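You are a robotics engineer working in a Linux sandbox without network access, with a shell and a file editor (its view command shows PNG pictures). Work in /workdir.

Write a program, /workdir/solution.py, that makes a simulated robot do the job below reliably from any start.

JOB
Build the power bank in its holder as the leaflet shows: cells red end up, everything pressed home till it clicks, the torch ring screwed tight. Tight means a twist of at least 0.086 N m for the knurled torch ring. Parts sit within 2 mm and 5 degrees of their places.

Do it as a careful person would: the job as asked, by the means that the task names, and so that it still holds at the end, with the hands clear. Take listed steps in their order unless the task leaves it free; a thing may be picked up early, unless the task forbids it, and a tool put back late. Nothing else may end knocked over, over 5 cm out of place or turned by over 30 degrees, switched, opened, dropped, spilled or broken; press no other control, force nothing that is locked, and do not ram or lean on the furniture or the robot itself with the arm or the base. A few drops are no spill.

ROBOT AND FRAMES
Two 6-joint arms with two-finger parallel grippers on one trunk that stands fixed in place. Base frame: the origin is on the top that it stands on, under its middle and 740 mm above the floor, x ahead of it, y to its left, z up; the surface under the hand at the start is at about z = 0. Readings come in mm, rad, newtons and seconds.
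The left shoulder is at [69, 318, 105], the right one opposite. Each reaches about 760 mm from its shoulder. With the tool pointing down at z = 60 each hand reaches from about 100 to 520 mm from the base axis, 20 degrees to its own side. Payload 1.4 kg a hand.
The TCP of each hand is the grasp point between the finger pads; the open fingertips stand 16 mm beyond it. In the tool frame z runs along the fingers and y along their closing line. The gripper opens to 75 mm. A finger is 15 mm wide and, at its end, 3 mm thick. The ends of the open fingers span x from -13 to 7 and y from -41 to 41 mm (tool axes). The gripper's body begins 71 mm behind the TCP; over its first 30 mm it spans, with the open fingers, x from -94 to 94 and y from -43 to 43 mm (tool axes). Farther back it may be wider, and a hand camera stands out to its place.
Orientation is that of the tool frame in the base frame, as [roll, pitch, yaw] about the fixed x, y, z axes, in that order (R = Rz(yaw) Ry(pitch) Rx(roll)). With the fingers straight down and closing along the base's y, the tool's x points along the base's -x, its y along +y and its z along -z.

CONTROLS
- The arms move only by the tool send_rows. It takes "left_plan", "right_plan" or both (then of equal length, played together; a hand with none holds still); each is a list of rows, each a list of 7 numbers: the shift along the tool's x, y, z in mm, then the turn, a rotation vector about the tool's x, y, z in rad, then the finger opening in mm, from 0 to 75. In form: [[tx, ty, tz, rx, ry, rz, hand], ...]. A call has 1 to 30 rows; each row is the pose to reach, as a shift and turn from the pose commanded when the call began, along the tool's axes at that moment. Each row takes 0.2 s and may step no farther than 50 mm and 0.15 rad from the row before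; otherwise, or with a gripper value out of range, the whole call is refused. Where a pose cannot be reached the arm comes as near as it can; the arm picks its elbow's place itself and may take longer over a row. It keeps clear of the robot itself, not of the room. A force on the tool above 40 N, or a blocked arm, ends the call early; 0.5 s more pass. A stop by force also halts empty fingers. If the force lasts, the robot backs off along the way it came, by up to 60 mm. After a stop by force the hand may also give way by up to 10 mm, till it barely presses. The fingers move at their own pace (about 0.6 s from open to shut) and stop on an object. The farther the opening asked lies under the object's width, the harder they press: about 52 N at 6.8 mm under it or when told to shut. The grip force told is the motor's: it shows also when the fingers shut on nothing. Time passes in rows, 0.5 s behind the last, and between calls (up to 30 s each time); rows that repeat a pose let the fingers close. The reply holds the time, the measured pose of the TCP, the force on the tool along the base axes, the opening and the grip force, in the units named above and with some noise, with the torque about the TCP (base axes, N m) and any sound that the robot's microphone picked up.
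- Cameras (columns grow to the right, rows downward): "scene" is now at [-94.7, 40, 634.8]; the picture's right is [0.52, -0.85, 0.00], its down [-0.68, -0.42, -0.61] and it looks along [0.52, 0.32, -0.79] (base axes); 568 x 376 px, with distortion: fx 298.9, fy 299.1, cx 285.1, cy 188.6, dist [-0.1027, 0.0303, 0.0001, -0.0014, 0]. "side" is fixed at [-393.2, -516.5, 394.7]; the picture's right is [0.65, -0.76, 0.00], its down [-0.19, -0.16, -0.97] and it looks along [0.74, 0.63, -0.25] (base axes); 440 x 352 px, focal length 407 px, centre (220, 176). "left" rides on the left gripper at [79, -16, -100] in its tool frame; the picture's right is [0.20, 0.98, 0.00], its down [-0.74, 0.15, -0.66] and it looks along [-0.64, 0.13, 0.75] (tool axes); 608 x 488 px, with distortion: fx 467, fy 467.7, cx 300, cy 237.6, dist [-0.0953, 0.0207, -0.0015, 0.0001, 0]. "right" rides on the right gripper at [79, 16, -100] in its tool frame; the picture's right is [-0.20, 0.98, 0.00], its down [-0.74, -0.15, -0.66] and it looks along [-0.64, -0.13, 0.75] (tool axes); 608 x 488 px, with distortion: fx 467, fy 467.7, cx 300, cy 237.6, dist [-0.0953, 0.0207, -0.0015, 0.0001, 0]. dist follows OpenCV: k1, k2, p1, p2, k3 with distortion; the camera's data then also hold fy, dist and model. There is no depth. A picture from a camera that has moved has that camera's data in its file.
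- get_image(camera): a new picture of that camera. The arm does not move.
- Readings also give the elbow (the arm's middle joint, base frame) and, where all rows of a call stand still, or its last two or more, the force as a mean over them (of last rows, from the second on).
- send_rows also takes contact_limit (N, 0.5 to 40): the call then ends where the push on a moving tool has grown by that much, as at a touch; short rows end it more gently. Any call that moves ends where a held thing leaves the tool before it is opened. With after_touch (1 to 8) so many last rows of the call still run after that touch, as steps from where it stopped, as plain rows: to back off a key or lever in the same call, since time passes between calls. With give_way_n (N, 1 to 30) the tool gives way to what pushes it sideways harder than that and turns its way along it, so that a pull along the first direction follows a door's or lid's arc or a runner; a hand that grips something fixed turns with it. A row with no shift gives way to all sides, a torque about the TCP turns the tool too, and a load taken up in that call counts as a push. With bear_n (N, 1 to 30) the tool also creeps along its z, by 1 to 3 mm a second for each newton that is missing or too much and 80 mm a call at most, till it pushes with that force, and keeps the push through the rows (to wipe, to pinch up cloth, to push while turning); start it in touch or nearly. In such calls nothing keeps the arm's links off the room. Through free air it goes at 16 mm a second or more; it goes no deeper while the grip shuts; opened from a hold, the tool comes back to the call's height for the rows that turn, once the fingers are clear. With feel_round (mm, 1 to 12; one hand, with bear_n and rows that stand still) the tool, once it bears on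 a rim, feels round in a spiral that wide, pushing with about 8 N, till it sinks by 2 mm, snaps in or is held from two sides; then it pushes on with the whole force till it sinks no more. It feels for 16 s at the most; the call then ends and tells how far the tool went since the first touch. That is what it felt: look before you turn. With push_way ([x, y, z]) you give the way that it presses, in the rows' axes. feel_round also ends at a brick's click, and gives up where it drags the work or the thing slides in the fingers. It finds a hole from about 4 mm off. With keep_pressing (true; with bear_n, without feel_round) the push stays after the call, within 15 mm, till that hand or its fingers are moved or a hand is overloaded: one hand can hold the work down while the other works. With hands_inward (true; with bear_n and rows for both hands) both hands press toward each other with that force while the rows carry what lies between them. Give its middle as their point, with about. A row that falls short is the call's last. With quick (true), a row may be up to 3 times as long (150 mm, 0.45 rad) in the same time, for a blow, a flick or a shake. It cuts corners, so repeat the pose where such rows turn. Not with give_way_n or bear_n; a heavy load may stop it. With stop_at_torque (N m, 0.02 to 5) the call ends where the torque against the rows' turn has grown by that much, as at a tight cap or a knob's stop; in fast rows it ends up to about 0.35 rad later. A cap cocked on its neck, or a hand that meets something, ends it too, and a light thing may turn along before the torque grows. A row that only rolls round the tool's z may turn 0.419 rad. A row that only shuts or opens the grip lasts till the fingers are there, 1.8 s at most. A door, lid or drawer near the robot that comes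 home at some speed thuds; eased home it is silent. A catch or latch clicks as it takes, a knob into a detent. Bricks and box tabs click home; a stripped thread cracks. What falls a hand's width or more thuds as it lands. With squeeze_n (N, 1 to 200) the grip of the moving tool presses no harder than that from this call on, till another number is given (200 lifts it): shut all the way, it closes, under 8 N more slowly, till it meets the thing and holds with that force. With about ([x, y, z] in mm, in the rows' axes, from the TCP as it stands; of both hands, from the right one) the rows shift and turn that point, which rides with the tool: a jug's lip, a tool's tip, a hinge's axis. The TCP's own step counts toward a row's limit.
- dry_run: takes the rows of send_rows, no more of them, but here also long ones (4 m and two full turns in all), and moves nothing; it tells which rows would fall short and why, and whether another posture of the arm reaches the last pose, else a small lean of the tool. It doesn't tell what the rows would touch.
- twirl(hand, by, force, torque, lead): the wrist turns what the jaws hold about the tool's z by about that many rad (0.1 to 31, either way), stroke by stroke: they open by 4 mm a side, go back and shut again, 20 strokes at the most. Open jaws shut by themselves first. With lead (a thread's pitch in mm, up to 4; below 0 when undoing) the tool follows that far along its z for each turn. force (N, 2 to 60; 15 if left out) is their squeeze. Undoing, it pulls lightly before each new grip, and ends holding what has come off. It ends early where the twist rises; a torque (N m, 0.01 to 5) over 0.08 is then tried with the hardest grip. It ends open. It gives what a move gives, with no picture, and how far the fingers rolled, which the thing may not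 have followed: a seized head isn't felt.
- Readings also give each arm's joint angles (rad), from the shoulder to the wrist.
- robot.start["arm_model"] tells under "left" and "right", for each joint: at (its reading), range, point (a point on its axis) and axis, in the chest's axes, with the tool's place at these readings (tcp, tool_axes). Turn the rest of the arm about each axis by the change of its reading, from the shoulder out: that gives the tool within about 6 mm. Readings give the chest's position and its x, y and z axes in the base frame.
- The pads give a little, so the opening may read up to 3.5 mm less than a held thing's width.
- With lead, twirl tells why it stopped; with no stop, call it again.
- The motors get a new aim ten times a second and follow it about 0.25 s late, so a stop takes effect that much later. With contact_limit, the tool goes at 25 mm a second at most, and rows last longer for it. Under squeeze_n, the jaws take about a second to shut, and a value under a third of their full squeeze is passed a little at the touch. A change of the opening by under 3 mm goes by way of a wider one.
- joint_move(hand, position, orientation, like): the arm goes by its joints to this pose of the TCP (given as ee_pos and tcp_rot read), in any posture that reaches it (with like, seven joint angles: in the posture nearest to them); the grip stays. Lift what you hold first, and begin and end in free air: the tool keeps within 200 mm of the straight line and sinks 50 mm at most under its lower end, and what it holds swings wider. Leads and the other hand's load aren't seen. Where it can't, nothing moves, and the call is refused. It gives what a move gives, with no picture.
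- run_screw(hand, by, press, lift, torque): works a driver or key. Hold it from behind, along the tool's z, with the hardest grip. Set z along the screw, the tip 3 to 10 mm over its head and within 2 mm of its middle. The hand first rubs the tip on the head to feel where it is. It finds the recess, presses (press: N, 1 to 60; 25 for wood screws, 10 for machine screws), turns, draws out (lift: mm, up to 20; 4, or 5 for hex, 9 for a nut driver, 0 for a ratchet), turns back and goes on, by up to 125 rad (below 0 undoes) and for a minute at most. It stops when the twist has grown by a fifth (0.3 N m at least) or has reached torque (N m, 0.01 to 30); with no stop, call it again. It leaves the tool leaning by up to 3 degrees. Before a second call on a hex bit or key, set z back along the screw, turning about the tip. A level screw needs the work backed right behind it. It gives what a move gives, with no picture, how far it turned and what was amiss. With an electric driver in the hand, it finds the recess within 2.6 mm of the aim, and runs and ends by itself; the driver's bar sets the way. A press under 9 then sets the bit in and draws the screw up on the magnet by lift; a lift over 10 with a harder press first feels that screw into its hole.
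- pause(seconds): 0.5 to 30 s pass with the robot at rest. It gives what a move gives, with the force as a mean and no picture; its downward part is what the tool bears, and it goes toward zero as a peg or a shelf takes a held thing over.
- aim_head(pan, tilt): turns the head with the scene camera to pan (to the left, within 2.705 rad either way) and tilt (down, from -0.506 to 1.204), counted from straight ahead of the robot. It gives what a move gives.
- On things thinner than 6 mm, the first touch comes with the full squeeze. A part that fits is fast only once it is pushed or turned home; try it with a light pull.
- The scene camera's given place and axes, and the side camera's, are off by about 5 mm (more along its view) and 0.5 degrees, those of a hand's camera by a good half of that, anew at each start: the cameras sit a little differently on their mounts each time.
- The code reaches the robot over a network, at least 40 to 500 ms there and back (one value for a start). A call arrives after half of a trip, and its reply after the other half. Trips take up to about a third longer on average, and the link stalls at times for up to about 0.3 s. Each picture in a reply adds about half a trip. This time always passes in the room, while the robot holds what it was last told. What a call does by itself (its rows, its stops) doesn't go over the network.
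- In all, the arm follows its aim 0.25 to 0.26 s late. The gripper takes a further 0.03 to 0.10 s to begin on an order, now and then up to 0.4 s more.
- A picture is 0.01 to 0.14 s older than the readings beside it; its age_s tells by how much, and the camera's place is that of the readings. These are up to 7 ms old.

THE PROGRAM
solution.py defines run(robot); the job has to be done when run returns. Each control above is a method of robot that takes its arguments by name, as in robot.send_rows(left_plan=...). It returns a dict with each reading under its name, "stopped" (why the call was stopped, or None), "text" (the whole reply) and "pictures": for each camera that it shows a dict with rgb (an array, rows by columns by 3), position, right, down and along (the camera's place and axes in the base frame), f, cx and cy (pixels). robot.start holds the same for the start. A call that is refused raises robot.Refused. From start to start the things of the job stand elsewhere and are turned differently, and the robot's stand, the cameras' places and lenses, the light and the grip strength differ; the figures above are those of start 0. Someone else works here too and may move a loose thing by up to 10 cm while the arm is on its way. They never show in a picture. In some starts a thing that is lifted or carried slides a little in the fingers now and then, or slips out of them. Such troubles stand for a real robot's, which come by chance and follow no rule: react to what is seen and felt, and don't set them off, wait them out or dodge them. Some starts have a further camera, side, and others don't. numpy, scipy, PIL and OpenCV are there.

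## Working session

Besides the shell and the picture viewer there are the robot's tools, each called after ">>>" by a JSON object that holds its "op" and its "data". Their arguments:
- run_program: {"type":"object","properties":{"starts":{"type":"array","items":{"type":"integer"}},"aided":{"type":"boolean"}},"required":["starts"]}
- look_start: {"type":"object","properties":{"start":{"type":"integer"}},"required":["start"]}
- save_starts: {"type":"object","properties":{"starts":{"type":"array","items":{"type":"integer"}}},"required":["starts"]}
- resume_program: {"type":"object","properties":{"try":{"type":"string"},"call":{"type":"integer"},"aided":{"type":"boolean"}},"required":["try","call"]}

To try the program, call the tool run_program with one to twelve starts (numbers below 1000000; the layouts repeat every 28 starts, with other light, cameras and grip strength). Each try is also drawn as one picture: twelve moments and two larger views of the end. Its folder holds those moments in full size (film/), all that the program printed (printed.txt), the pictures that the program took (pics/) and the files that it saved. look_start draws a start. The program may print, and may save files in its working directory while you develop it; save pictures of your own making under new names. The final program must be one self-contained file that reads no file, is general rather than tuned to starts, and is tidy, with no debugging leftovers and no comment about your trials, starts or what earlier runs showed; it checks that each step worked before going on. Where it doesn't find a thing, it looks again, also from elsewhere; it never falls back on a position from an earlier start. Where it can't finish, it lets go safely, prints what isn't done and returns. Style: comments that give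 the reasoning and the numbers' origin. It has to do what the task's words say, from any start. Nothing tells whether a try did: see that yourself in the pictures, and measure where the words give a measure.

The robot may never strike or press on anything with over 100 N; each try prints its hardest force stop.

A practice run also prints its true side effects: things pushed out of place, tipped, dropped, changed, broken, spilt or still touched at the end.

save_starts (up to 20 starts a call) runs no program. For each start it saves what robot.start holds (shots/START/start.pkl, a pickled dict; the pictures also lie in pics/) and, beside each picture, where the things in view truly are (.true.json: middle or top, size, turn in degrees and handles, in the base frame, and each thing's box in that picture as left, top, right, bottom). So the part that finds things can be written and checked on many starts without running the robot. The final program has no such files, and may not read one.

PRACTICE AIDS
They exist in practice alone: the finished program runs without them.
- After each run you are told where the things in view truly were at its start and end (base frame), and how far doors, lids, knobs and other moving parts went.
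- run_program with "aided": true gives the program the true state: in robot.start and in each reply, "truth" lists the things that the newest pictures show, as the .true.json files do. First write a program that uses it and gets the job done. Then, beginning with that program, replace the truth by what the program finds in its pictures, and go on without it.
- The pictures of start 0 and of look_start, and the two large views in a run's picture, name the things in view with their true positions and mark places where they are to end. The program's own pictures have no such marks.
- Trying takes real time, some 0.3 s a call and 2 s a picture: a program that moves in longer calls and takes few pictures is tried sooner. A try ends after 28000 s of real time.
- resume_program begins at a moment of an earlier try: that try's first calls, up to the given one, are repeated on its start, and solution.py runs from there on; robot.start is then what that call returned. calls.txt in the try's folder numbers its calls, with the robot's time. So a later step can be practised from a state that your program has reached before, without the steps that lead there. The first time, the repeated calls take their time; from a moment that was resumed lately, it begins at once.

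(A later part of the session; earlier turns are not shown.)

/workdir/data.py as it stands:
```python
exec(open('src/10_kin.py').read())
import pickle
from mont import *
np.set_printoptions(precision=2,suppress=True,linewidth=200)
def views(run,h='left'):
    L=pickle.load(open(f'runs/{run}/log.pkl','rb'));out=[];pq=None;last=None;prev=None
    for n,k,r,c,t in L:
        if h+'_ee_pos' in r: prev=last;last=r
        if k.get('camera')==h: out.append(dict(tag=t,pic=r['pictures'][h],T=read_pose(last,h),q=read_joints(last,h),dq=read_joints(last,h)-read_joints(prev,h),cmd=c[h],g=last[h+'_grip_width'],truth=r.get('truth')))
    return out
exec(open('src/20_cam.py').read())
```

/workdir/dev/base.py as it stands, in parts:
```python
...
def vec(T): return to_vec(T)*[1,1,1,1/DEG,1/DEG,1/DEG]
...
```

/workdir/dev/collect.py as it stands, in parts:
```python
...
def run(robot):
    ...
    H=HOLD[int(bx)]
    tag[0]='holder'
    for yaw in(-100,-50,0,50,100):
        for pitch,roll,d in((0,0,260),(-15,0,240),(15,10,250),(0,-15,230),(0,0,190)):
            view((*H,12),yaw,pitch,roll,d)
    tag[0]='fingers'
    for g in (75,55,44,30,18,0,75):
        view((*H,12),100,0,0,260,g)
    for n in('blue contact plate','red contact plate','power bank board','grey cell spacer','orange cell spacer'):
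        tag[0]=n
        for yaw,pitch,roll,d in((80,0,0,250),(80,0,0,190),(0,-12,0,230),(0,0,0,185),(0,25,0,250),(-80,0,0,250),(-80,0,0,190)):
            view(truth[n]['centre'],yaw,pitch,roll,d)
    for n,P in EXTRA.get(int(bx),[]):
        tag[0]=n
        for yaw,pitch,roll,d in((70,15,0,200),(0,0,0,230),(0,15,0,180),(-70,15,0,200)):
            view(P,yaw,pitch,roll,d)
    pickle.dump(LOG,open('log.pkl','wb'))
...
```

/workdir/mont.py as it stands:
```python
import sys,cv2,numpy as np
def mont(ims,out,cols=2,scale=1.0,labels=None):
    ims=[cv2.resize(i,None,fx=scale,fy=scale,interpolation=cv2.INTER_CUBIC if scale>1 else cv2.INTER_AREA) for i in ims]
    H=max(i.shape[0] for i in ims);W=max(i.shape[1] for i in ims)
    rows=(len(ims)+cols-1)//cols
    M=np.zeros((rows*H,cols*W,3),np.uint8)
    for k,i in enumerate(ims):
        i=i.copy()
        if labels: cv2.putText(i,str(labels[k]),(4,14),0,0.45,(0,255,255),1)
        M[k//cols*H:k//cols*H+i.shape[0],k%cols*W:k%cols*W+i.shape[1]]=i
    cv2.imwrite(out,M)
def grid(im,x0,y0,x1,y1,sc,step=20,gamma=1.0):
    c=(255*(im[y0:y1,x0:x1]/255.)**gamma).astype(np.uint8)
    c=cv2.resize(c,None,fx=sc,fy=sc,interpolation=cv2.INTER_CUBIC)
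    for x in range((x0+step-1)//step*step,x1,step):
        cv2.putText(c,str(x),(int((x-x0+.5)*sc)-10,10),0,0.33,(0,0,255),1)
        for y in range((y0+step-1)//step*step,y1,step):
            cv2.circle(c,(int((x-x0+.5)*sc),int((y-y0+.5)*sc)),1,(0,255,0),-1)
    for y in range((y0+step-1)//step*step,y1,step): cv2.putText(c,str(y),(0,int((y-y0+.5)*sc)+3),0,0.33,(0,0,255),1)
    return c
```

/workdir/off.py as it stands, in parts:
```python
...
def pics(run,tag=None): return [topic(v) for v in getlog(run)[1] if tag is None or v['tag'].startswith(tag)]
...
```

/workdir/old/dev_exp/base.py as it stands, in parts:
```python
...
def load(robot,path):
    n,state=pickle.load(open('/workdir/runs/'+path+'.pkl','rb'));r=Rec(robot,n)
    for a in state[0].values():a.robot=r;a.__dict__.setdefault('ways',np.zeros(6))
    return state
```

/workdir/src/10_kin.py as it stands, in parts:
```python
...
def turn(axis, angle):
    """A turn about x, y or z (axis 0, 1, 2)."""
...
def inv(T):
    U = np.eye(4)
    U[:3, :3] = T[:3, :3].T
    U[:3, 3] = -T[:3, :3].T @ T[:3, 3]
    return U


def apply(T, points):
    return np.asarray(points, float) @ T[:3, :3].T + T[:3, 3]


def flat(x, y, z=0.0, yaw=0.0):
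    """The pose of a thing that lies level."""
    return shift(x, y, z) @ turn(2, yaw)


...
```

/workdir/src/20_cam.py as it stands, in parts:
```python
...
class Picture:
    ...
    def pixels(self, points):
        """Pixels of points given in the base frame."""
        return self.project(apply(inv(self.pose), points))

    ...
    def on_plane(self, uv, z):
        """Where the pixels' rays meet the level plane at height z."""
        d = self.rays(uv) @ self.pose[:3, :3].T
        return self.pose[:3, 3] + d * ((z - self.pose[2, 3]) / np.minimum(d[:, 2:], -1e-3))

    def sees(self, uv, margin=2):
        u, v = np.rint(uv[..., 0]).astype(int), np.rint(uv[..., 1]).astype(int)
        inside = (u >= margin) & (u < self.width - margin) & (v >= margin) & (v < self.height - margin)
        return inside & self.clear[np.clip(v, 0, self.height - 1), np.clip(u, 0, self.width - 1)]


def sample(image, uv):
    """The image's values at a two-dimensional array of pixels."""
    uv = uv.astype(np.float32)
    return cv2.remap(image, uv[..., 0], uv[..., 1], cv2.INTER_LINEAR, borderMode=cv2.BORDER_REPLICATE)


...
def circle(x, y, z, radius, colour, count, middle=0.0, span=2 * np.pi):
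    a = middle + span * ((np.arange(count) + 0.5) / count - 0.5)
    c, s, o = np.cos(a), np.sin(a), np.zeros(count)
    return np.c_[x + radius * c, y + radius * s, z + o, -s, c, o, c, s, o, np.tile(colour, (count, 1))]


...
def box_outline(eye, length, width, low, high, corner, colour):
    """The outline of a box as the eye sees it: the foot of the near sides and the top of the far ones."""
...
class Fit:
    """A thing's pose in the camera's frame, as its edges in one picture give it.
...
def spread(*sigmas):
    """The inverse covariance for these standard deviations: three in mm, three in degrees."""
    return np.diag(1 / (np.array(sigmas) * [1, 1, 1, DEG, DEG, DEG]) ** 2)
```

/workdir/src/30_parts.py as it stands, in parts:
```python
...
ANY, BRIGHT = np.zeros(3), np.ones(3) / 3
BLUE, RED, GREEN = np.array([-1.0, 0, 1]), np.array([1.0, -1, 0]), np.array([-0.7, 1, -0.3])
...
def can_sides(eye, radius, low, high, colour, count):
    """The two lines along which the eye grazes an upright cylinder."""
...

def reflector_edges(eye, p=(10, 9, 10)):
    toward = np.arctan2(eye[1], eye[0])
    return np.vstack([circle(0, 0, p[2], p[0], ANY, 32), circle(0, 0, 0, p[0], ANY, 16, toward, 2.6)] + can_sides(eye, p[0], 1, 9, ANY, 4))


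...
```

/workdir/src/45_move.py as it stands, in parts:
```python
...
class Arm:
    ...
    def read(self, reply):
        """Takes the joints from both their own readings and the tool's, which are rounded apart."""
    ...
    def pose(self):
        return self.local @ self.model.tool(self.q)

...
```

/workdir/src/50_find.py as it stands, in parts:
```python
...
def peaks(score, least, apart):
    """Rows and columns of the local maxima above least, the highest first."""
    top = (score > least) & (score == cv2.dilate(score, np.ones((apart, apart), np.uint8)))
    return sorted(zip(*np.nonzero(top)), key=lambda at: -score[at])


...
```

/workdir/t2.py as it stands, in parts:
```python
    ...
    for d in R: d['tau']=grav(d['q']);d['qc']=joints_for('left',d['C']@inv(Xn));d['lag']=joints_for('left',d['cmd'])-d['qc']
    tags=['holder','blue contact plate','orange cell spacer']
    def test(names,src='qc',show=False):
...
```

View /workdir/v/a.png

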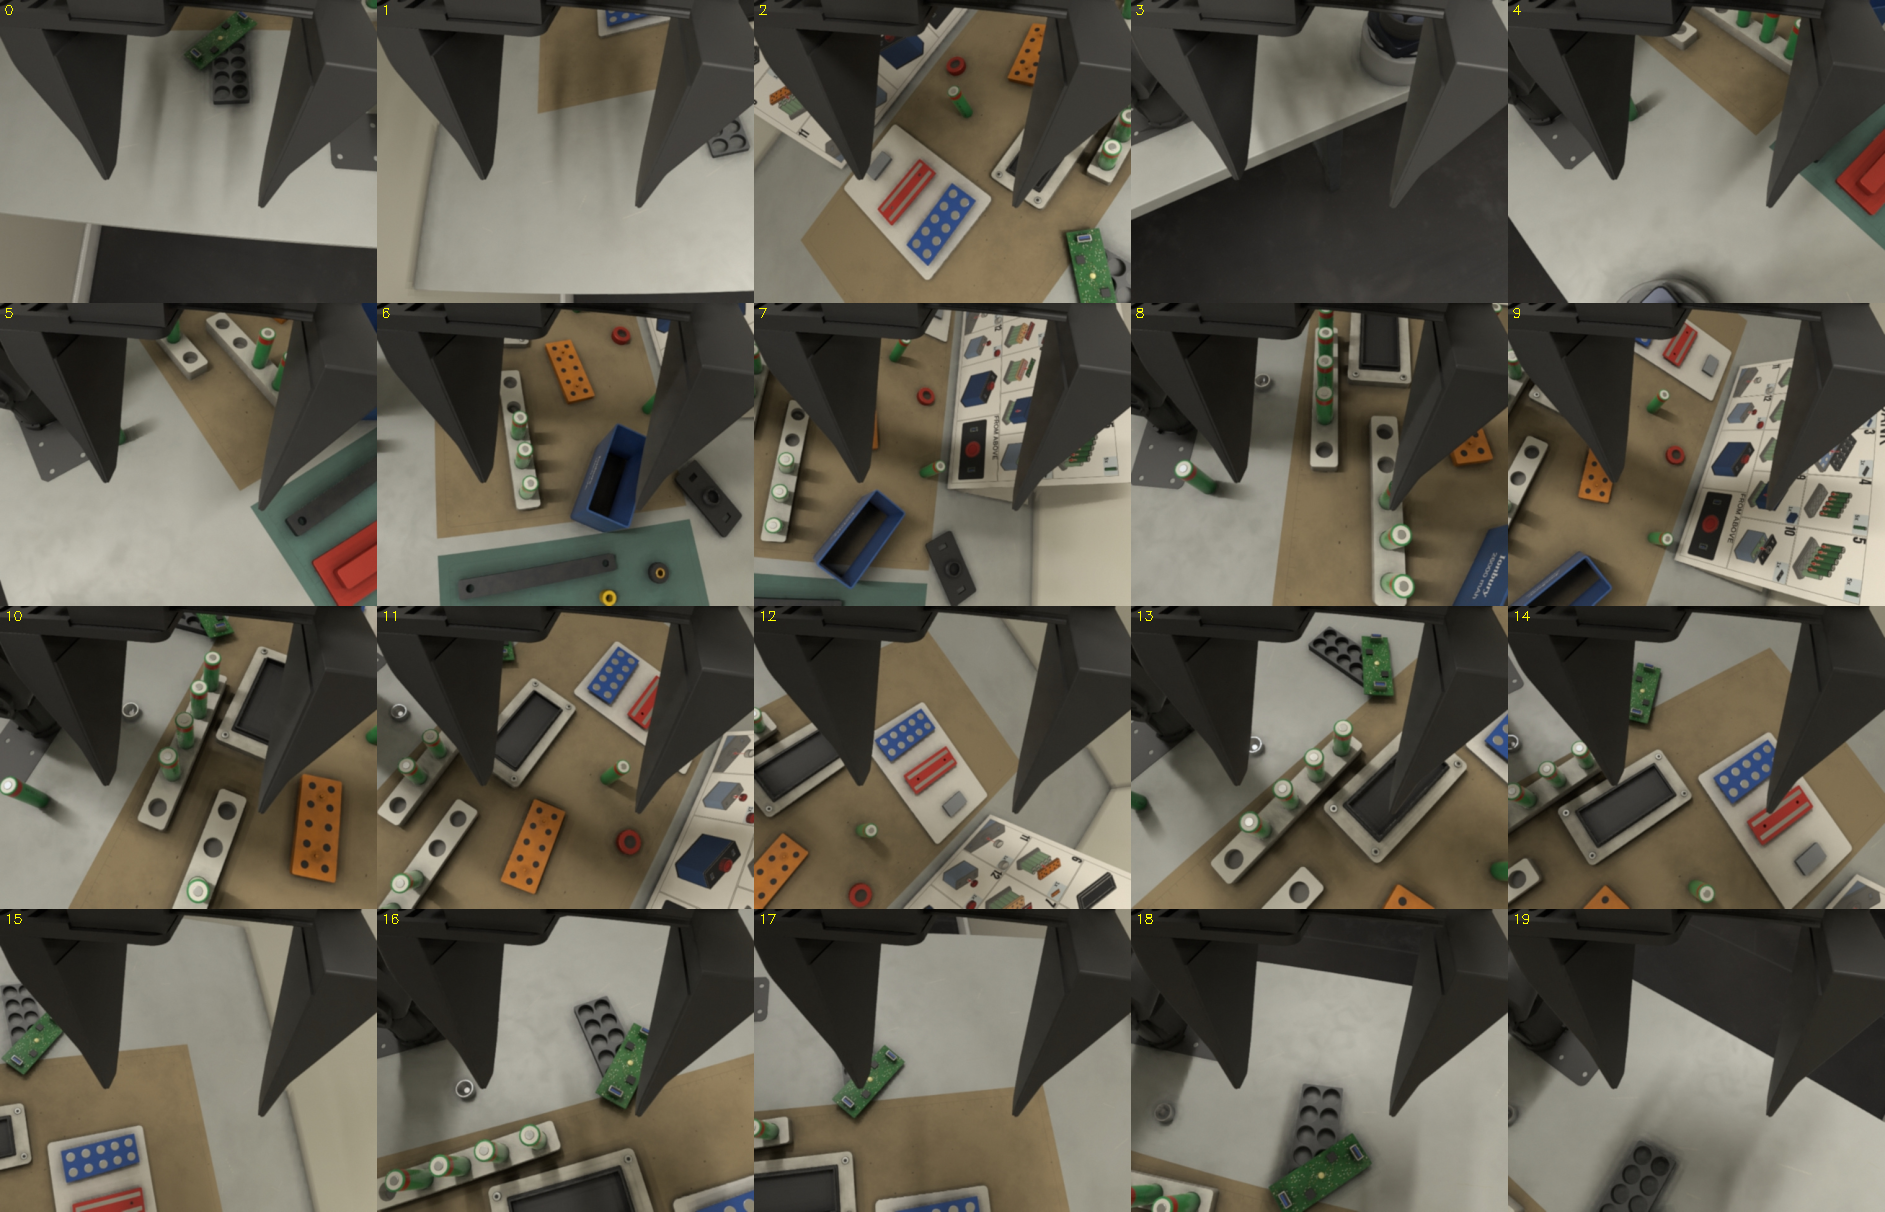

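View /workdir/start0/pics/000_scene.png

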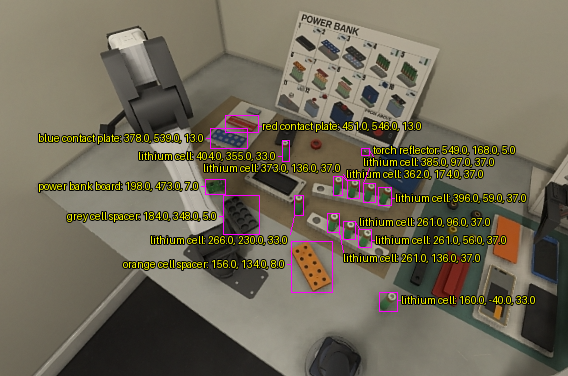

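```bash
cd /workdir && python3 - <<'E'
import re
s=open('dump.txt').read().split('== ')[1:]
for b in s:
    L=b.strip().split('\n');n=L[0].split()[0];o=[]
    for l in L[1:]:
        m=re.match(r'\s+(.*?) \((.*?)\) \[.*?\] (\S+) (\S+)',l)
        if m and 'cells' not in l:
            c=[int(float(x)) for x in m[2].split(',')];nm=m[1].replace('power bank ','').replace('torch ','').split()[0]
            o.append(f"{nm[:3]}({c[0]},{c[1]}{','+str(c[2]) if c[2] not in(13,5,8,7) else ''};{int(float(m[3]))}{' T'+m[4] if m[4]!='0' else ''})")
    print(n,' '.join(o))
E
cat > t10.py <<'E'
from off import *
P=pics('020_start24','survey')
Q=pics('020_start1','survey');print(len(Q))
mont([p.rgb[::-1,::-1,::-1] for p in Q[:20]],'v/a.png',5,0.62,list(range(20)))
E
python3 t10.py; sed -n '/def shapefit/,$p' shapes_dev.py
```

```text
0 blu(378,539;-83) gre(184,348;-113) ora(156,134;58) boa(198,473;143) red(451,546;-87) ref(549,168;77)
1 blu(361,130;-88) gre(158,170;-150) ora(419,-235;-94) boa(192,29;-39) red(435,130;-92) ref(240,-418;93)
2 blu(312,569;-72) gre(92,533;-103) ora(390,343;-96) boa(193,471;-4) red(384,589;-76) ref(209,-44;-111)
3 blu(361,530;-88) gre(201,658;93) ora(430,196;-75) boa(169,434;-98) red(435,530;-92) ref(509,237;-67)
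4 blu(374,534;-87) gre(211,442;-180) ora(436,359;-108) boa(250,533;137) red(448,535;-91) ref(193,231;72)
5 blu(362,656;-90) gre(154,707;-63) ora(413,245;-86) boa(519,718,11;111 T8) red(436,653;-94) ref(406,141;126)
6 blu(348,161;-106) gre(228,-20;-115) ora(403,-184;-92) boa(113,-13;-77) red(418,139;-110) ref(461,-176;-55)
7 blu(353,572;-83) gre(145,509;16) ora(407,149;-90) boa(384,377;-90) red(426,579;-87) ref(376,-37;169)
8 blu(361,530;-88) gre(187,375;-83) ora(421,121;-120) boa(216,515;58) red(435,530;-92) ref(351,-10;-121)
9 blu(325,554;-88) gre(191,391;-27) ora(405,120;90) boa(506,405;-108) red(399,553;-92) ref(399,10;-39)
10 blu(329,591;-91) gre(210,280;105) ora(431,10;41) boa(188,563;-101) red(403,587;-95) ref(110,202;-51)
11 blu(361,530;-88) gre(179,549;-155) ora(197,315;27) boa(505,596,11;84 T6) red(435,530;-92) ref(440,-20;129)
12 blu(359,596;-110) gre(181,390;-95) ora(275,-16;-178) boa(540,464;89) red(428,568;-114) ref(201,263;-50)
13 blu(317,662;-98) gre(171,622;-135) ora(416,185;124) boa(166,401;-33) red(390,649;-102) ref(139,318;-35)
14 blu(293,569;-82) gre(174,523;-127) ora(619,35;95) boa(411,290;-100) red(367,576;-86) ref(205,258;-45)
15 blu(374,591;-80) gre(182,700;-47) ora(189,457;-168) boa(521,612,16;-80) red(447,601;-84) ref(145,340;33)
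16 blu(270,548;-73) gre(112,477;76) ora(337,195;-97) boa(451,661;-43 T4) red(341,567;-77) ref(171,-20;-139)
17 blu(350,647;-84) gre(114,490;30) ora(398,222;-74) boa(199,683;-86) red(423,652;-88) ref(157,379;61)
18 blu(307,226;-122) gre(208,-37;-16) ora(133,-184;79) boa(430,143,16;-122) red(369,185;-126) ref(163,-415;-138)
19 blu(361,530;-88) gre(103,483;-25) ora(138,76;75) boa(260,602;14) red(435,530;-92) ref(207,309;-50)
20 blu(347,116;-74) gre(179,179;123) ora(177,29;126) boa(512,117,10;-165 T4) red(419,135;-78) ref(442,-296;102)
21 blu(319,662;-71) blu(508,114,40;3) gre(201,466;100) ora(393,309;-74) boa(536,517;91) red(390,683;-75)
22 blu(365,592;-88) gre(217,493;43) ora(438,252;98) boa(121,641;35) red(439,592;-92) ref(158,234;6)
23 blu(318,231;-85) gre(212,244;-61) ora(222,114;104) boa(474,294,12;-34 T11) red(392,234;-89) ref(582,-287;-154)
24 blu(370,596;-90) gre(154,518;5) ora(415,310;-78) boa(190,532,15;-45 T5) red(444,594;-94) ref(167,348;-124)
25 blu(365,686;-98) gre(207,594;-169) ora(493,220;180) boa(414,420;-87) red(437,673;-102) ref(489,325;-125)
26 blu(313,668;-58) gre(106,644;-1) ora(406,242;156) boa(471,738;-80 T15) red(377,705;-62) ref(589,233;-20)
27 blu(384,51;-87) gre(169,-123;35) ora(431,-383;-96) boa(193,91;162) red(458,53;-91) ref(119,-386;69)
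30
def shapefit(pics,fits,shape,p0,fixed=(),it=3,sig=3):
    p=np.array(p0,float);Ts=[f.pose for f in fits]
    for _ in range(it):
        A=np.eye(len(p))/sig**2;b=(np.array(p0)-p)/sig**2;fits=[];rs=[]
        for k in fixed:A[k,k]=1e9;b[k]=0
        for i,pic in enumerate(pics):
            f=Fit(pic,lambda e:shape(e,p),Ts[i],spread(30,30,30,10,10,10),(5,3) if _<it-1 else (3,2));T=Ts[i]=f.pose;fits.append(f)
            eye=inv(T)[:3,3];E=shape(eye,p)
            pts,nrm,place,n=find_edges(pic,E,T,4 if _<it-1 else 2)
            idx=[np.argmin(np.linalg.norm(E[:,:3]-x,axis=1)) for x in pts]
            fun=lambda pp,v:(pic.project(apply(T@from_vec(v),shape(eye,pp)[idx,:3]))*nrm).sum(1)
            try:
              r0=fun(p,np.zeros(6));m=place-r0
              Jp=np.stack([(fun(p+1e-4*e,np.zeros(6))-r0)/1e-4 for e in np.eye(len(p))],1);Jv=np.stack([(fun(p,1e-5*e)-r0)/1e-5 for e in np.eye(6)],1)
            except Exception as e: print(e);continue
            w=1/(1+(m/(1.5 if _<it-2 else 0.5))**2)/.09
            Hvv=np.linalg.inv((Jv.T*w)@Jv+1e-6*np.eye(6));Hpv=(Jp.T*w)@Jv
            A+=(Jp.T*w)@Jp-Hpv@Hvv@Hpv.T;b+=Jp.T@(w*m)-Hpv@Hvv@(Jv.T@(w*m));rs+=list(m)
        p+=np.linalg.solve(A,b)
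    print(shape.__name__,p,'+-',np.sqrt(np.diag(np.linalg.inv(A))),'mad',np.median(np.abs(rs)).round(2),'share',np.array([f.share for f in fits]))
    return p,fits
```

View /workdir/v/a.png

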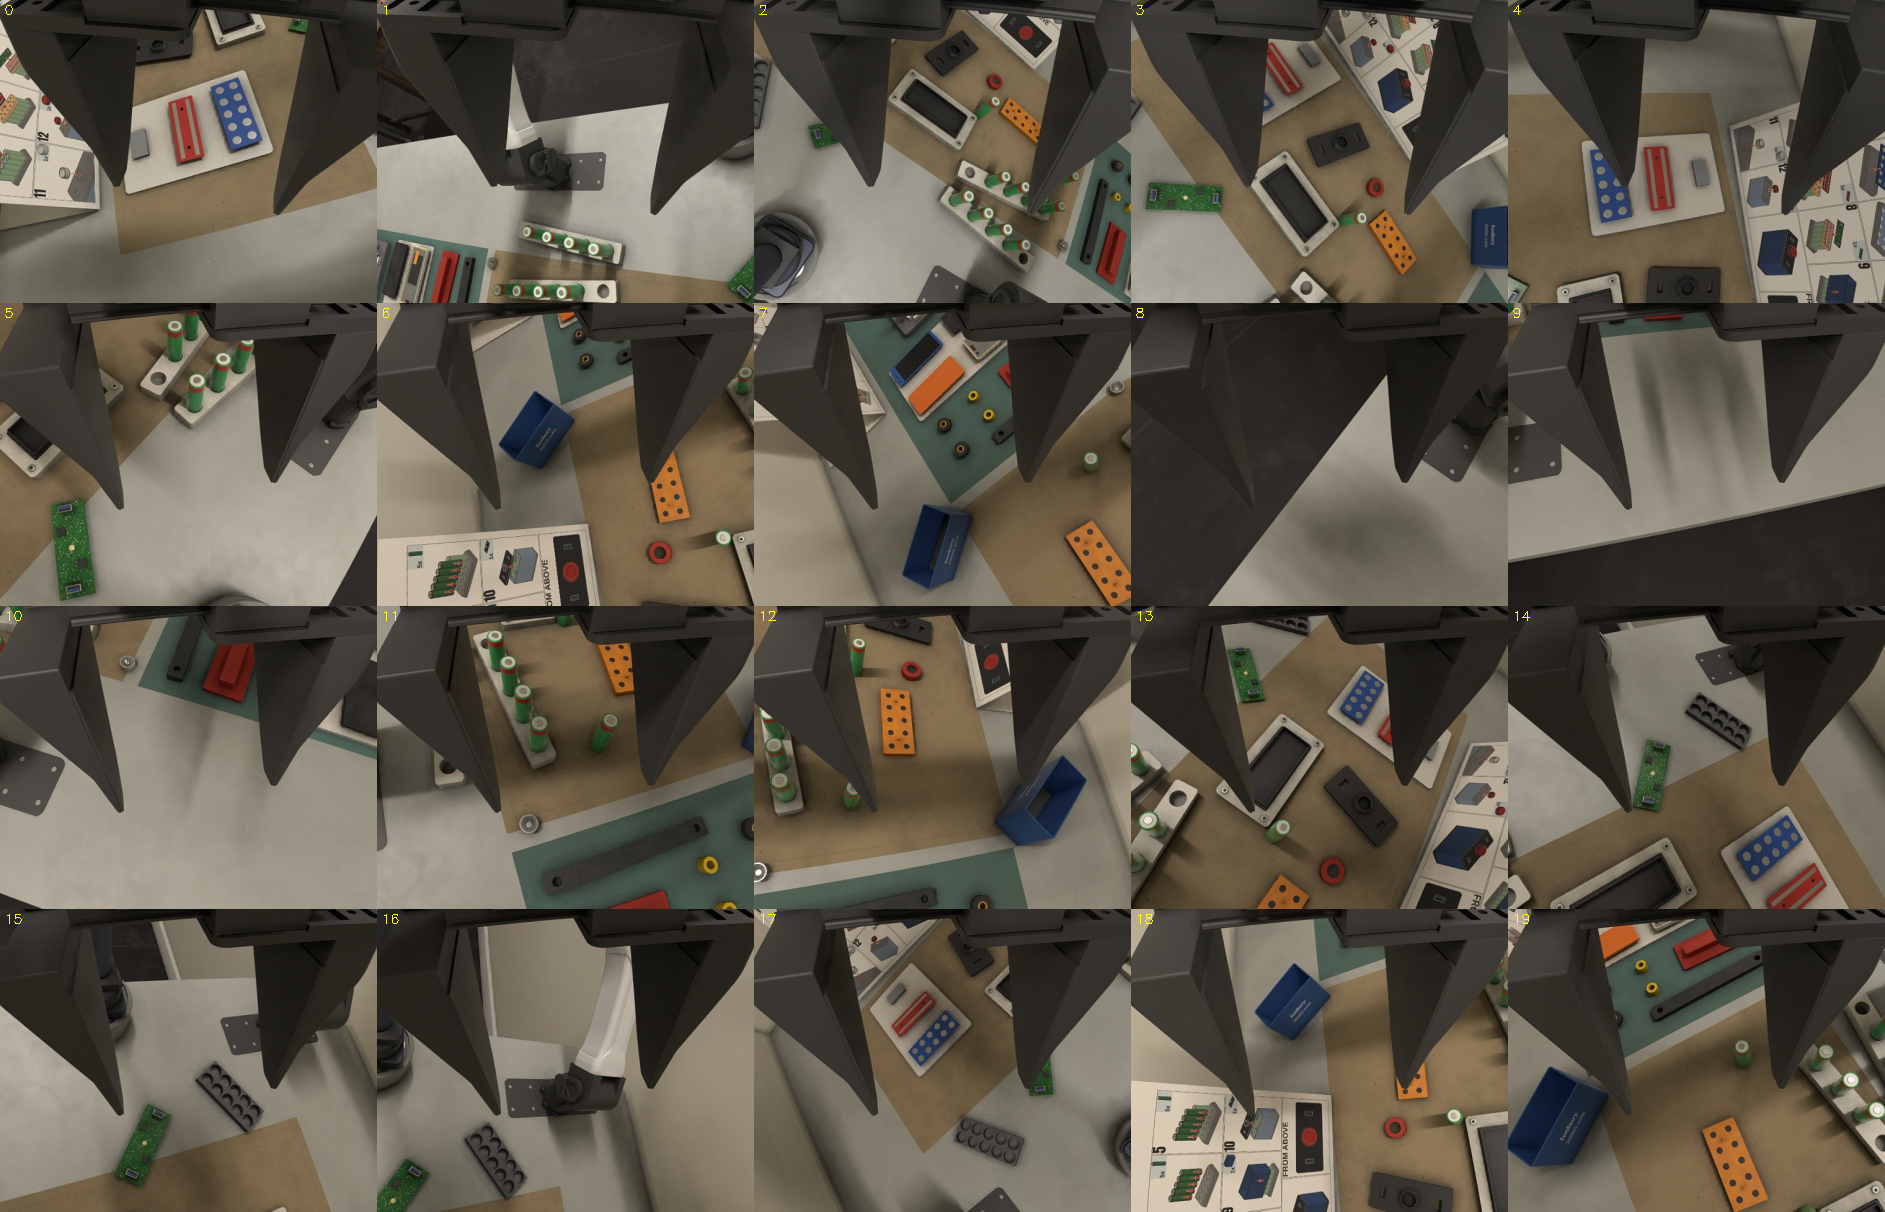

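```bash
cd /workdir && cat >> src/30_parts.py <<'E'


def rack_edges(eye, p=(200, 32, 20, 9.6)):
    holes = [circle(x, 0, p[2], p[3], -2 * BRIGHT, 8, np.arctan2(eye[1], eye[0] - x), 3.0) for x in range(-80, 81, 40)]
    return np.vstack(box_outline(eye, p[0], p[1], None, p[2], 4, 2 * BRIGHT + BLUE) + box_outline(eye, p[0], p[1], 0, None, 4, ANY) + holes)


def tray_edges(eye, p=(196, 126, 9)):
    return np.vstack(box_outline(eye, p[0], p[1], None, p[2], 6, 2 * BRIGHT + BLUE) + box_outline(eye, p[0], p[1], 0, None, 6, ANY))


class Kind:
    """A kind of thing: its edges, its size, the heights at which it may rest, and the share of
    its edges in sight that have to fit for it to count as seen."""

    def __init__(self, name, edges, size, rests=(0,), share=0.6):
        self.name, self.edges, self.size, self.rests, self.share = name, edges, np.array(size, float), np.array(rests), share
        self.round = size[0] == size[1]
        if self.round:
            self.corners = np.vstack([circle(0, 0, z, size[0] / 2, ANY, 12)[:, :3] for z in (0, size[2])])
        else:
            self.corners = np.array([(x, y, z) for x in (-0.5, 0, 0.5) for y in (-0.5, 0.5) for z in (0, 1)]) * size
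        views = [edges(np.array([x, y, 300.0])) for x in (-150, 150) for y in (-150, 150)]
        self.points = len(views[0])  # how many edge points one view has
        every = np.unique(np.vstack(views).round(3), axis=0)
        self.template = every[every[:, 5] == 0][::max(1, len(every) // 90)]  # the level edges of all views


BLUE_PLATE = Kind("blue contact plate", blue_edges, (107, 44, 2), (12, 0))
GREY_SPACER = Kind("grey cell spacer", grey_edges, (107, 44, 10))
CELL = Kind("cell", cell_edges, (18, 18, 65), (4, 0))
ORANGE_SPACER = Kind("orange cell spacer", orange_edges, (107, 44, 10))
RED_PLATE = Kind("red contact plate", red_edges, (100, 38, 2), (12, 0))
BOARD = Kind("board", board_edges, (98, 36, 14), (0, 9))
SLEEVE = Kind("sleeve", sleeve_edges, (116, 53, 80))
COVER = Kind("cover", cover_edges, (116, 53, 10))
REFLECTOR = Kind("reflector", reflector_edges, (20, 20, 10))
RING = Kind("torch ring", ring_edges, (32, 32, 12))
RACK = Kind("rack", rack_edges, (200, 32, 20))
TRAY = Kind("tray", tray_edges, (196, 126, 9))
KINDS = (BLUE_PLATE, GREY_SPACER, CELL, ORANGE_SPACER, RED_PLATE, BOARD, SLEEVE, COVER, REFLECTOR, RING, RACK, TRAY)
E
cat >> src/50_find.py <<'E'


class Plan:
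    """A picture laid out on a level grid, in which the edges of a thing are sought at every place and turn."""

    def __init__(self, picture, step):
        self.picture, self.step, self.levels, self.maps = picture, step, {}, {}
        u, v = np.meshgrid(np.linspace(0, picture.width, 5), np.linspace(0, 0.83 * picture.height, 5))
        shown = np.vstack([picture.on_plane(np.c_[u.ravel(), v.ravel()], z)[:, :2] for z in (0, 65)])
        shown = np.clip(shown, picture.pose[:2, 3] - 420, picture.pose[:2, 3] + 420)
        low, high = shown.min(0) - 20, shown.max(0) + 20
        self.y, self.x = np.meshgrid(np.arange(low[1], high[1], step), np.arange(low[0], high[0], step))

    def level(self, z):
        """The slopes along x and y of the colours' logarithms on the plane at height z, over two steps of the grid."""
        if z not in self.levels:
            uv = self.picture.pixels(np.stack([self.x, self.y, np.full(self.x.shape, z)], -1))
            log = np.log(sample(self.picture.smooth, uv) + 12)
            shown = cv2.erode(self.picture.sees(uv).astype(np.float32), None)[..., None]
            self.levels[z] = [cv2.Sobel(log, -1, 1 - k, k, scale=0.25) * shown for k in (1, 0)]
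        return self.levels[z]

    def edge_map(self, z, colour, sector, border):
        """How well (0 to 100) an edge of this colour shows within a step of each place, facing one of 16 ways."""
        key = (round(z / 3) * 3, tuple(colour), border)
        if key not in self.maps:
            gx, gy = (slope @ np.float32(colour if colour.any() else 4 * BRIGHT) for slope in self.level(key[0]))
            strength, way = cv2.cartToPolar(-gx, -gy)
            strength = np.uint8(np.clip(250 * strength - 30, 0, 100))
            way = np.uint8(np.rint(way * 32 / np.pi))
            period = 64 if colour.any() else 32
            self.maps[key] = [np.pad(cv2.dilate(strength * ((way + np.uint8(67 - 4 * k)) % period <= 6), None), border).astype(np.uint16)
                              for k in range(16)]
        return self.maps[key][sector % 16]

    def search(self, kind, most):
        """The level poses at which the most of a kind's edges show."""
        border, (rows, columns) = int(np.linalg.norm(kind.size[:2]) / 2 / self.step) + 2, self.x.shape
        yaws = [0.0] if kind.round else np.arange(0, np.pi, 4 * self.step / kind.size[0])
        scores = np.zeros((len(yaws), rows, columns), np.uint16)
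        for score, yaw in zip(scores, yaws):
            places = np.rint(apply(turn(2, yaw), kind.template[:, :3]) / self.step).astype(int) + border
            sectors = np.rint((np.arctan2(kind.template[:, 7], kind.template[:, 6]) + yaw) * 8 / np.pi).astype(int)
            for edge, (i, j, _), sector in zip(kind.template, places, sectors):
                score += self.edge_map(edge[2] + kind.rests[0], edge[9:], sector, border)[i:i + rows, j:j + columns]
        best = cv2.GaussianBlur(scores.max(0).astype(np.float32), (0, 0), 0.7) / (100 * len(kind.template))
        self.last = [best[at] for at in peaks(best, 0.15, int(kind.size[1] / self.step))[:most]]  #D
        return [flat(self.x[at], self.y[at], kind.rests[0], yaws[scores[:, at[0], at[1]].argmax()])
                for at in peaks(best, 0.15, int(kind.size[1] / self.step))[:most]]
E
cat > t11.py <<'E'
from off import *
import sys
out=[]
for run in sys.argv[1:]:
  t=time.time()
  for i,p in enumerate(pics(run,'survey')):
    plans={True:Plan(p,1.),False:Plan(p,2.)}
    for k in KINDS:
        pl=plans[k.round]
        for j,T in enumerate(pl.search(k,14 if k is CELL else 8 if k is REFLECTOR else 3)):
            f=Fit(p,k.edges,inv(p.pose)@T,spread(5,5,5,1,1,3) if k is not BOARD else spread(8,8,8,6,6,4),(4,3,2) if k.round else (8,5,3,2))
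            out.append((run,i,k.name,pl.last[j],f.share,f.count/k.points,p.pose@f.pose,p.v['holder']))
  print(run,time.time()-t,i)
pickle.dump(out,open('v/det_%s.pkl'%sys.argv[1],'wb'))
E
(python3 t11.py 020_start24 & python3 t11.py 020_start1; wait)
```

```text
020_start1 38.953370094299316 29Traceback (most recent call last):
  File "/workdir/t11.py", line 11, in <module>
    f=Fit(p,k.edges,inv(p.pose)@T,spread(5,5,5,1,1,3) if k is not BOARD else spread(8,8,8,6,6,4),(4,3,2) if k.round else (8,5,3,2))
  File "/workdir/src/20_cam.py", line 146, in __init__
    points, normal, place, in_sight = find_edges(picture, shape(inv(T)[:3, 3]), T, reach)
                                                          ~~~~~^^^^^^^^^^^^^^^
  File "/workdir/src/30_parts.py", line 80, in sleeve_edges
    upright = max(can_sides(eye - (x, y, 0), 2, 3, H - 3, 1.5 * BLUE, 16), key=lambda e: e[0, 6:8] @ np.sign([x, y]))
ValueError: max() iterable argument is empty
```

```bash
cd /workdir && python3 - <<'E'
s=open('src/30_parts.py').read()
s=s.replace('''                upright = max(can_sides(eye - (x, y, 0), 2, 3, H - 3, 1.5 * BLUE, 16), key=lambda e: e[0, 6:8] @ np.sign([x, y]))
                edges.append(upright + np.r_[x, y, np.zeros(10)])
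''','''                uprights = sorted(can_sides(eye - (x, y, 0), 2, 3, H - 3, 1.5 * BLUE, 16), key=lambda e: e[0, 6:8] @ np.sign([x, y]))
                edges += [upright + np.r_[x, y, np.zeros(10)] for upright in uprights[1:]]
''')
open('src/30_parts.py','w').write(s)
E
(python3 t11.py 020_start24 021_start44 & python3 t11.py 021_start33 021_start55; wait)
cat > t12.py <<'E'
from off import *
import sys
D=sum([pickle.load(open(f,'rb')) for f in glob.glob('v/det_*.pkl')],[])
for name in sys.argv[2:]:
 for run in sorted({d[0] for d in D}):
    cl=[]
    for d in sorted([d for d in D if d[0]==run and d[2].startswith(name)],key=lambda d:-d[4]*d[5]):
        for c in cl:
            if np.linalg.norm((c[0][6]-d[6])[:2,3])<9: c.append(d);break
        else: cl.append([d])
    for c in cl[:int(sys.argv[1])]:
        print(name[:5],run[9:],vec(c[0][6])[[0,1,2,5]].round().astype(int),' '.join(f"{d[1]}:{d[3]*100:.0f}/{d[4]*100:.0f}/{d[5]*100:.0f}" for d in c[:5]))
E
python3 t12.py 2 blue grey orange red board sleeve cover torch
```

```text
021_start33 43.88105320930481 30
021_start55 40.53985857963562 30
020_start24 46.049484729766846 33
021_start44 41.54718279838562 32
blue 1 [354 142  12  94] 17:98/100/100 29:99/100/100 14:99/99/99 0:98/98/98 25:68/100/71
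blue 1 [362 136  14  93] 13:98/93/93
blue 24 [375 606  13  92] 22:99/100/100 2:99/99/99 15:99/99/99 29:91/100/93 12:98/97/96
blue 24 [ 350  570   12 -179] 29:37/69/35 11:38/40/36 14:38/33/33
blue 33 [357 656  15  89] 0:99/100/100 18:99/100/100 27:99/100/100 28:99/100/100 10:99/97/97
blue 33 [386 620  10  -1] 9:30/89/29 1:49/47/47 18:50/46/46 0:41/52/41 27:50/44/44
blue 44 [274 553  14 108] 29:97/99/98 13:99/97/97 14:85/100/89 20:75/98/77 19:59/95/59
blue 44 [229 576  15  19] 20:39/47/36
blue 55 [388  58  14  94] 5:98/100/100 6:95/93/91 20:66/99/66 16:22/100/22 4:19/94/17
blue 55 [383  66   9  94] 1:99/99/99 28:99/99/99
grey 1 [153 172   3  32] 28:89/100/100 15:77/94/94 17:86/94/94 16:77/93/93 25:79/90/90
grey 1 [189  36 -22 143] 27:65/47/47 3:65/44/44 15:69/38/38 14:64/34/32 25:64/32/32
grey 24 [162 524   2   6] 31:76/74/74 18:71/73/73 16:74/74/71 21:77/69/69 19:63/91/52
grey 24 [140 522   1   5] 0:70/77/60
grey 33 [149 714  -1 116] 28:79/93/93 13:79/95/90 12:76/90/90 16:82/88/88 27:68/90/63
grey 33 [182 703   9  26] 29:32/88/22
grey 44 [115 482  -1  77] 15:87/98/91 32:96/94/94 31:95/89/86 16:81/96/79 29:94/86/86
grey 44 [119 502  -2  77] 18:73/74/66 0:67/70/62
grey 55 [ 173 -118    0   37] 19:82/94/94 3:81/90/90 4:78/89/89 5:77/92/85 2:77/88/88
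grey 55 [ 218 -124    0  126] 27:40/72/34
orang 1 [ 425 -225   -1   88] 3:83/100/100 19:95/100/98 20:94/99/99 7:85/98/87 12:89/89/89
orang 1 [452 152 -28  90] 17:53/55/55
orang 24 [426 314   1 103] 11:95/100/100 29:95/100/100 10:90/98/98 6:67/93/72 12:62/100/65
orang 24 [451 357  -6  14] 24:32/67/31 10:37/44/33 30:36/46/30 13:18/74/10
orang 33 [401 234   2  93] 4:93/100/99 3:91/96/96 8:76/99/86 22:77/100/85 25:90/90/90
orang 33 [428 270  -2   3] 8:35/87/36 21:31/71/27 9:35/52/36 25:36/38/36
orang 44 [345 197  -3  83] 8:89/100/100 23:90/100/100 3:84/98/94 10:84/100/90 26:74/99/79
orang 44 [381 228  -2 174] 9:25/92/24 3:35/40/35 8:35/36/36 23:37/36/36 26:36/36/36
orang 55 [ 442 -375   -1   85] 9:92/100/100 5:57/99/99 21:87/86/86 10:66/100/68 22:59/100/59
orang 55 [ 470 -410   -5  174] 10:36/55/36 9:39/36/36
red 1 [431 141  13  90] 0:98/99/99 17:95/99/99 4:97/97/97 29:89/99/91 14:73/100/77
red 1 [398 145   8  93] 17:50/38/38 0:56/33/33 14:59/31/31 29:49/31/26 13:34/29/19
red 24 [449 606  13  88] 2:96/100/100 22:97/100/100 23:97/100/100 29:96/98/98 12:98/97/97
red 24 [299 -58  -4 178] 25:53/53/43
red 33 [426 654  14  86] 1:97/100/100 10:96/100/100 18:96/100/100 27:97/100/100 0:49/99/50
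red 33 [428 620  14  86] 19:35/49/34
red 44 [342 577  12 105] 20:98/100/100 13:99/97/97 28:64/100/65 29:49/100/53 11:52/100/51
red 44 [ 194 -160   -3  178] 5:58/50/50
red 55 [460  66  11  90] 6:98/100/100 28:97/99/99 0:97/97/97 1:87/99/92 5:76/98/81
red 55 [ 317 -608   -2  178] 10:62/50/50 9:48/45/30
board 1 [192  33   1 142] 3:96/95/101 5:97/92/98 14:85/94/93 15:95/90/95 27:96/88/94
board 1 [433 132 -13  88] 0:46/51/51
board 24 [196 538   7 136] 22:96/90/95 21:86/86/92 31:82/84/79 18:87/82/81 15:75/82/73
board 24 [460 610 -11  88] 23:43/48/51 12:40/49/49 2:43/47/49 22:44/46/47 29:38/44/44
board 33 [516 718   3 111] 27:88/90/91 18:83/84/90 1:82/82/84 10:71/86/73 0:69/82/71
board 33 [439 662 -13  88] 1:46/49/52 18:44/49/52 27:41/46/49 10:40/47/47 28:28/59/25
board 44 [453 666   0 135] 28:85/83/83 11:88/78/83 20:69/80/73 13:90/72/76
board 44 [341 585 -31 103] 13:43/48/51
board 55 [193  98   2 163] 27:93/86/92 5:80/94/83 17:91/81/86 30:77/87/74 3:91/75/74
board 55 [469  69 -18  90] 6:47/50/53 20:36/49/45 5:39/36/32 1:37/36/32 0:38/30/30
sleev 1 [ 616 -371   -4   39] 18:74/100/100 7:58/97/97 6:76/93/93 19:67/93/87 20:68/89/89
sleev 1 [365 131  -2  90] 17:47/62/62
sleev 24 [446 126  -3  60] 28:57/98/83 7:73/89/89 6:51/94/73 26:53/90/75 9:48/95/50
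sleev 24 [329 166   0  93] 7:28/69/50
sleev 33 [509 123  -2 111] 22:65/98/98 4:67/93/93 7:58/83/83 21:48/97/68 25:47/97/63
sleev 33 [303 213   9  96] 22:25/60/55
sleev 44 [543  13  -6  98] 7:72/100/100 22:72/100/100 8:53/92/68 23:52/82/52
sleev 44 [172  95   0  92] 9:29/62/53 5:24/40/28 21:22/0/0
sleev 55 [ 552 -400   -8   21] 8:59/93/93 22:62/91/91 7:64/85/85 9:50/90/58 21:30/93/38
sleev 55 [394  53   2  93] 6:57/68/58 20:36/51/32
cover 1 [448 -28   3 167] 3:85/95/95 13:81/85/80 18:53/70/48 4:64/61/48
cover 1 [317 -65   7  91] 2:66/62/58 3:66/62/58 13:50/54/43
cover 24 [616  91   4 123] 7:81/84/81 26:81/81/81 6:79/77/77
cover 24 [325 436   8  91] 13:49/88/43 11:56/54/48 12:52/55/45 14:64/51/48
cover 33 [421 481   3  81] 1:71/84/79 0:72/77/73 19:41/86/52 2:61/71/63 20:50/54/40
cover 33 [375 664 -27  90] 0:43/64/60 18:43/42/40
cover 44 [221 333   5  90] 10:67/58/58 26:67/58/58 27:63/61/54 12:65/60/54 29:69/56/56
cover 44 [270 561 -25 108] 13:61/58/58 29:56/41/38
cover 55 [ 447 -113    4   15] 5:83/88/88 4:62/87/87 20:47/77/56 7:56/42/38 21:47/45/30
cover 55 [ 319 -110    8   91] 20:65/64/56 4:66/62/58 5:66/62/58 21:51/60/45
torch 1 [ 462 -134   -1    0] 2:60/100/100 6:96/100/100 13:85/100/100 18:95/100/100 3:70/99/99
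torch 1 [ 609 -122   -2    0] 6:50/36/36 18:48/36/36
torch 24 [534 390  -7   0] 7:64/100/100 28:70/100/100 9:77/97/97 23:66/96/96 2:63/94/94
torch 24 [649 286   0   0] 24:28/46/46
torch 33 [533 404  -2   0] 2:74/100/100 19:67/99/99 20:79/99/99 21:81/97/97 1:65/96/96
torch 33 [526 393   0   0] 7:22/94/43
torch 44 [443 257  -2   0] 10:79/100/100 3:79/99/99 23:74/99/99 8:70/97/97 26:81/96/96
torch 44 [540 207   3   0] 8:23/57/32 7:26/41/35
torch 55 [ 439 -226  -10    0] 8:96/99/99 21:93/99/99 22:95/93/93 4:39/95/72 7:49/93/60
torch 55 [ 649 -261  -12   -5] 21:40/51/51 20:28/46/46 7:36/43/43
```

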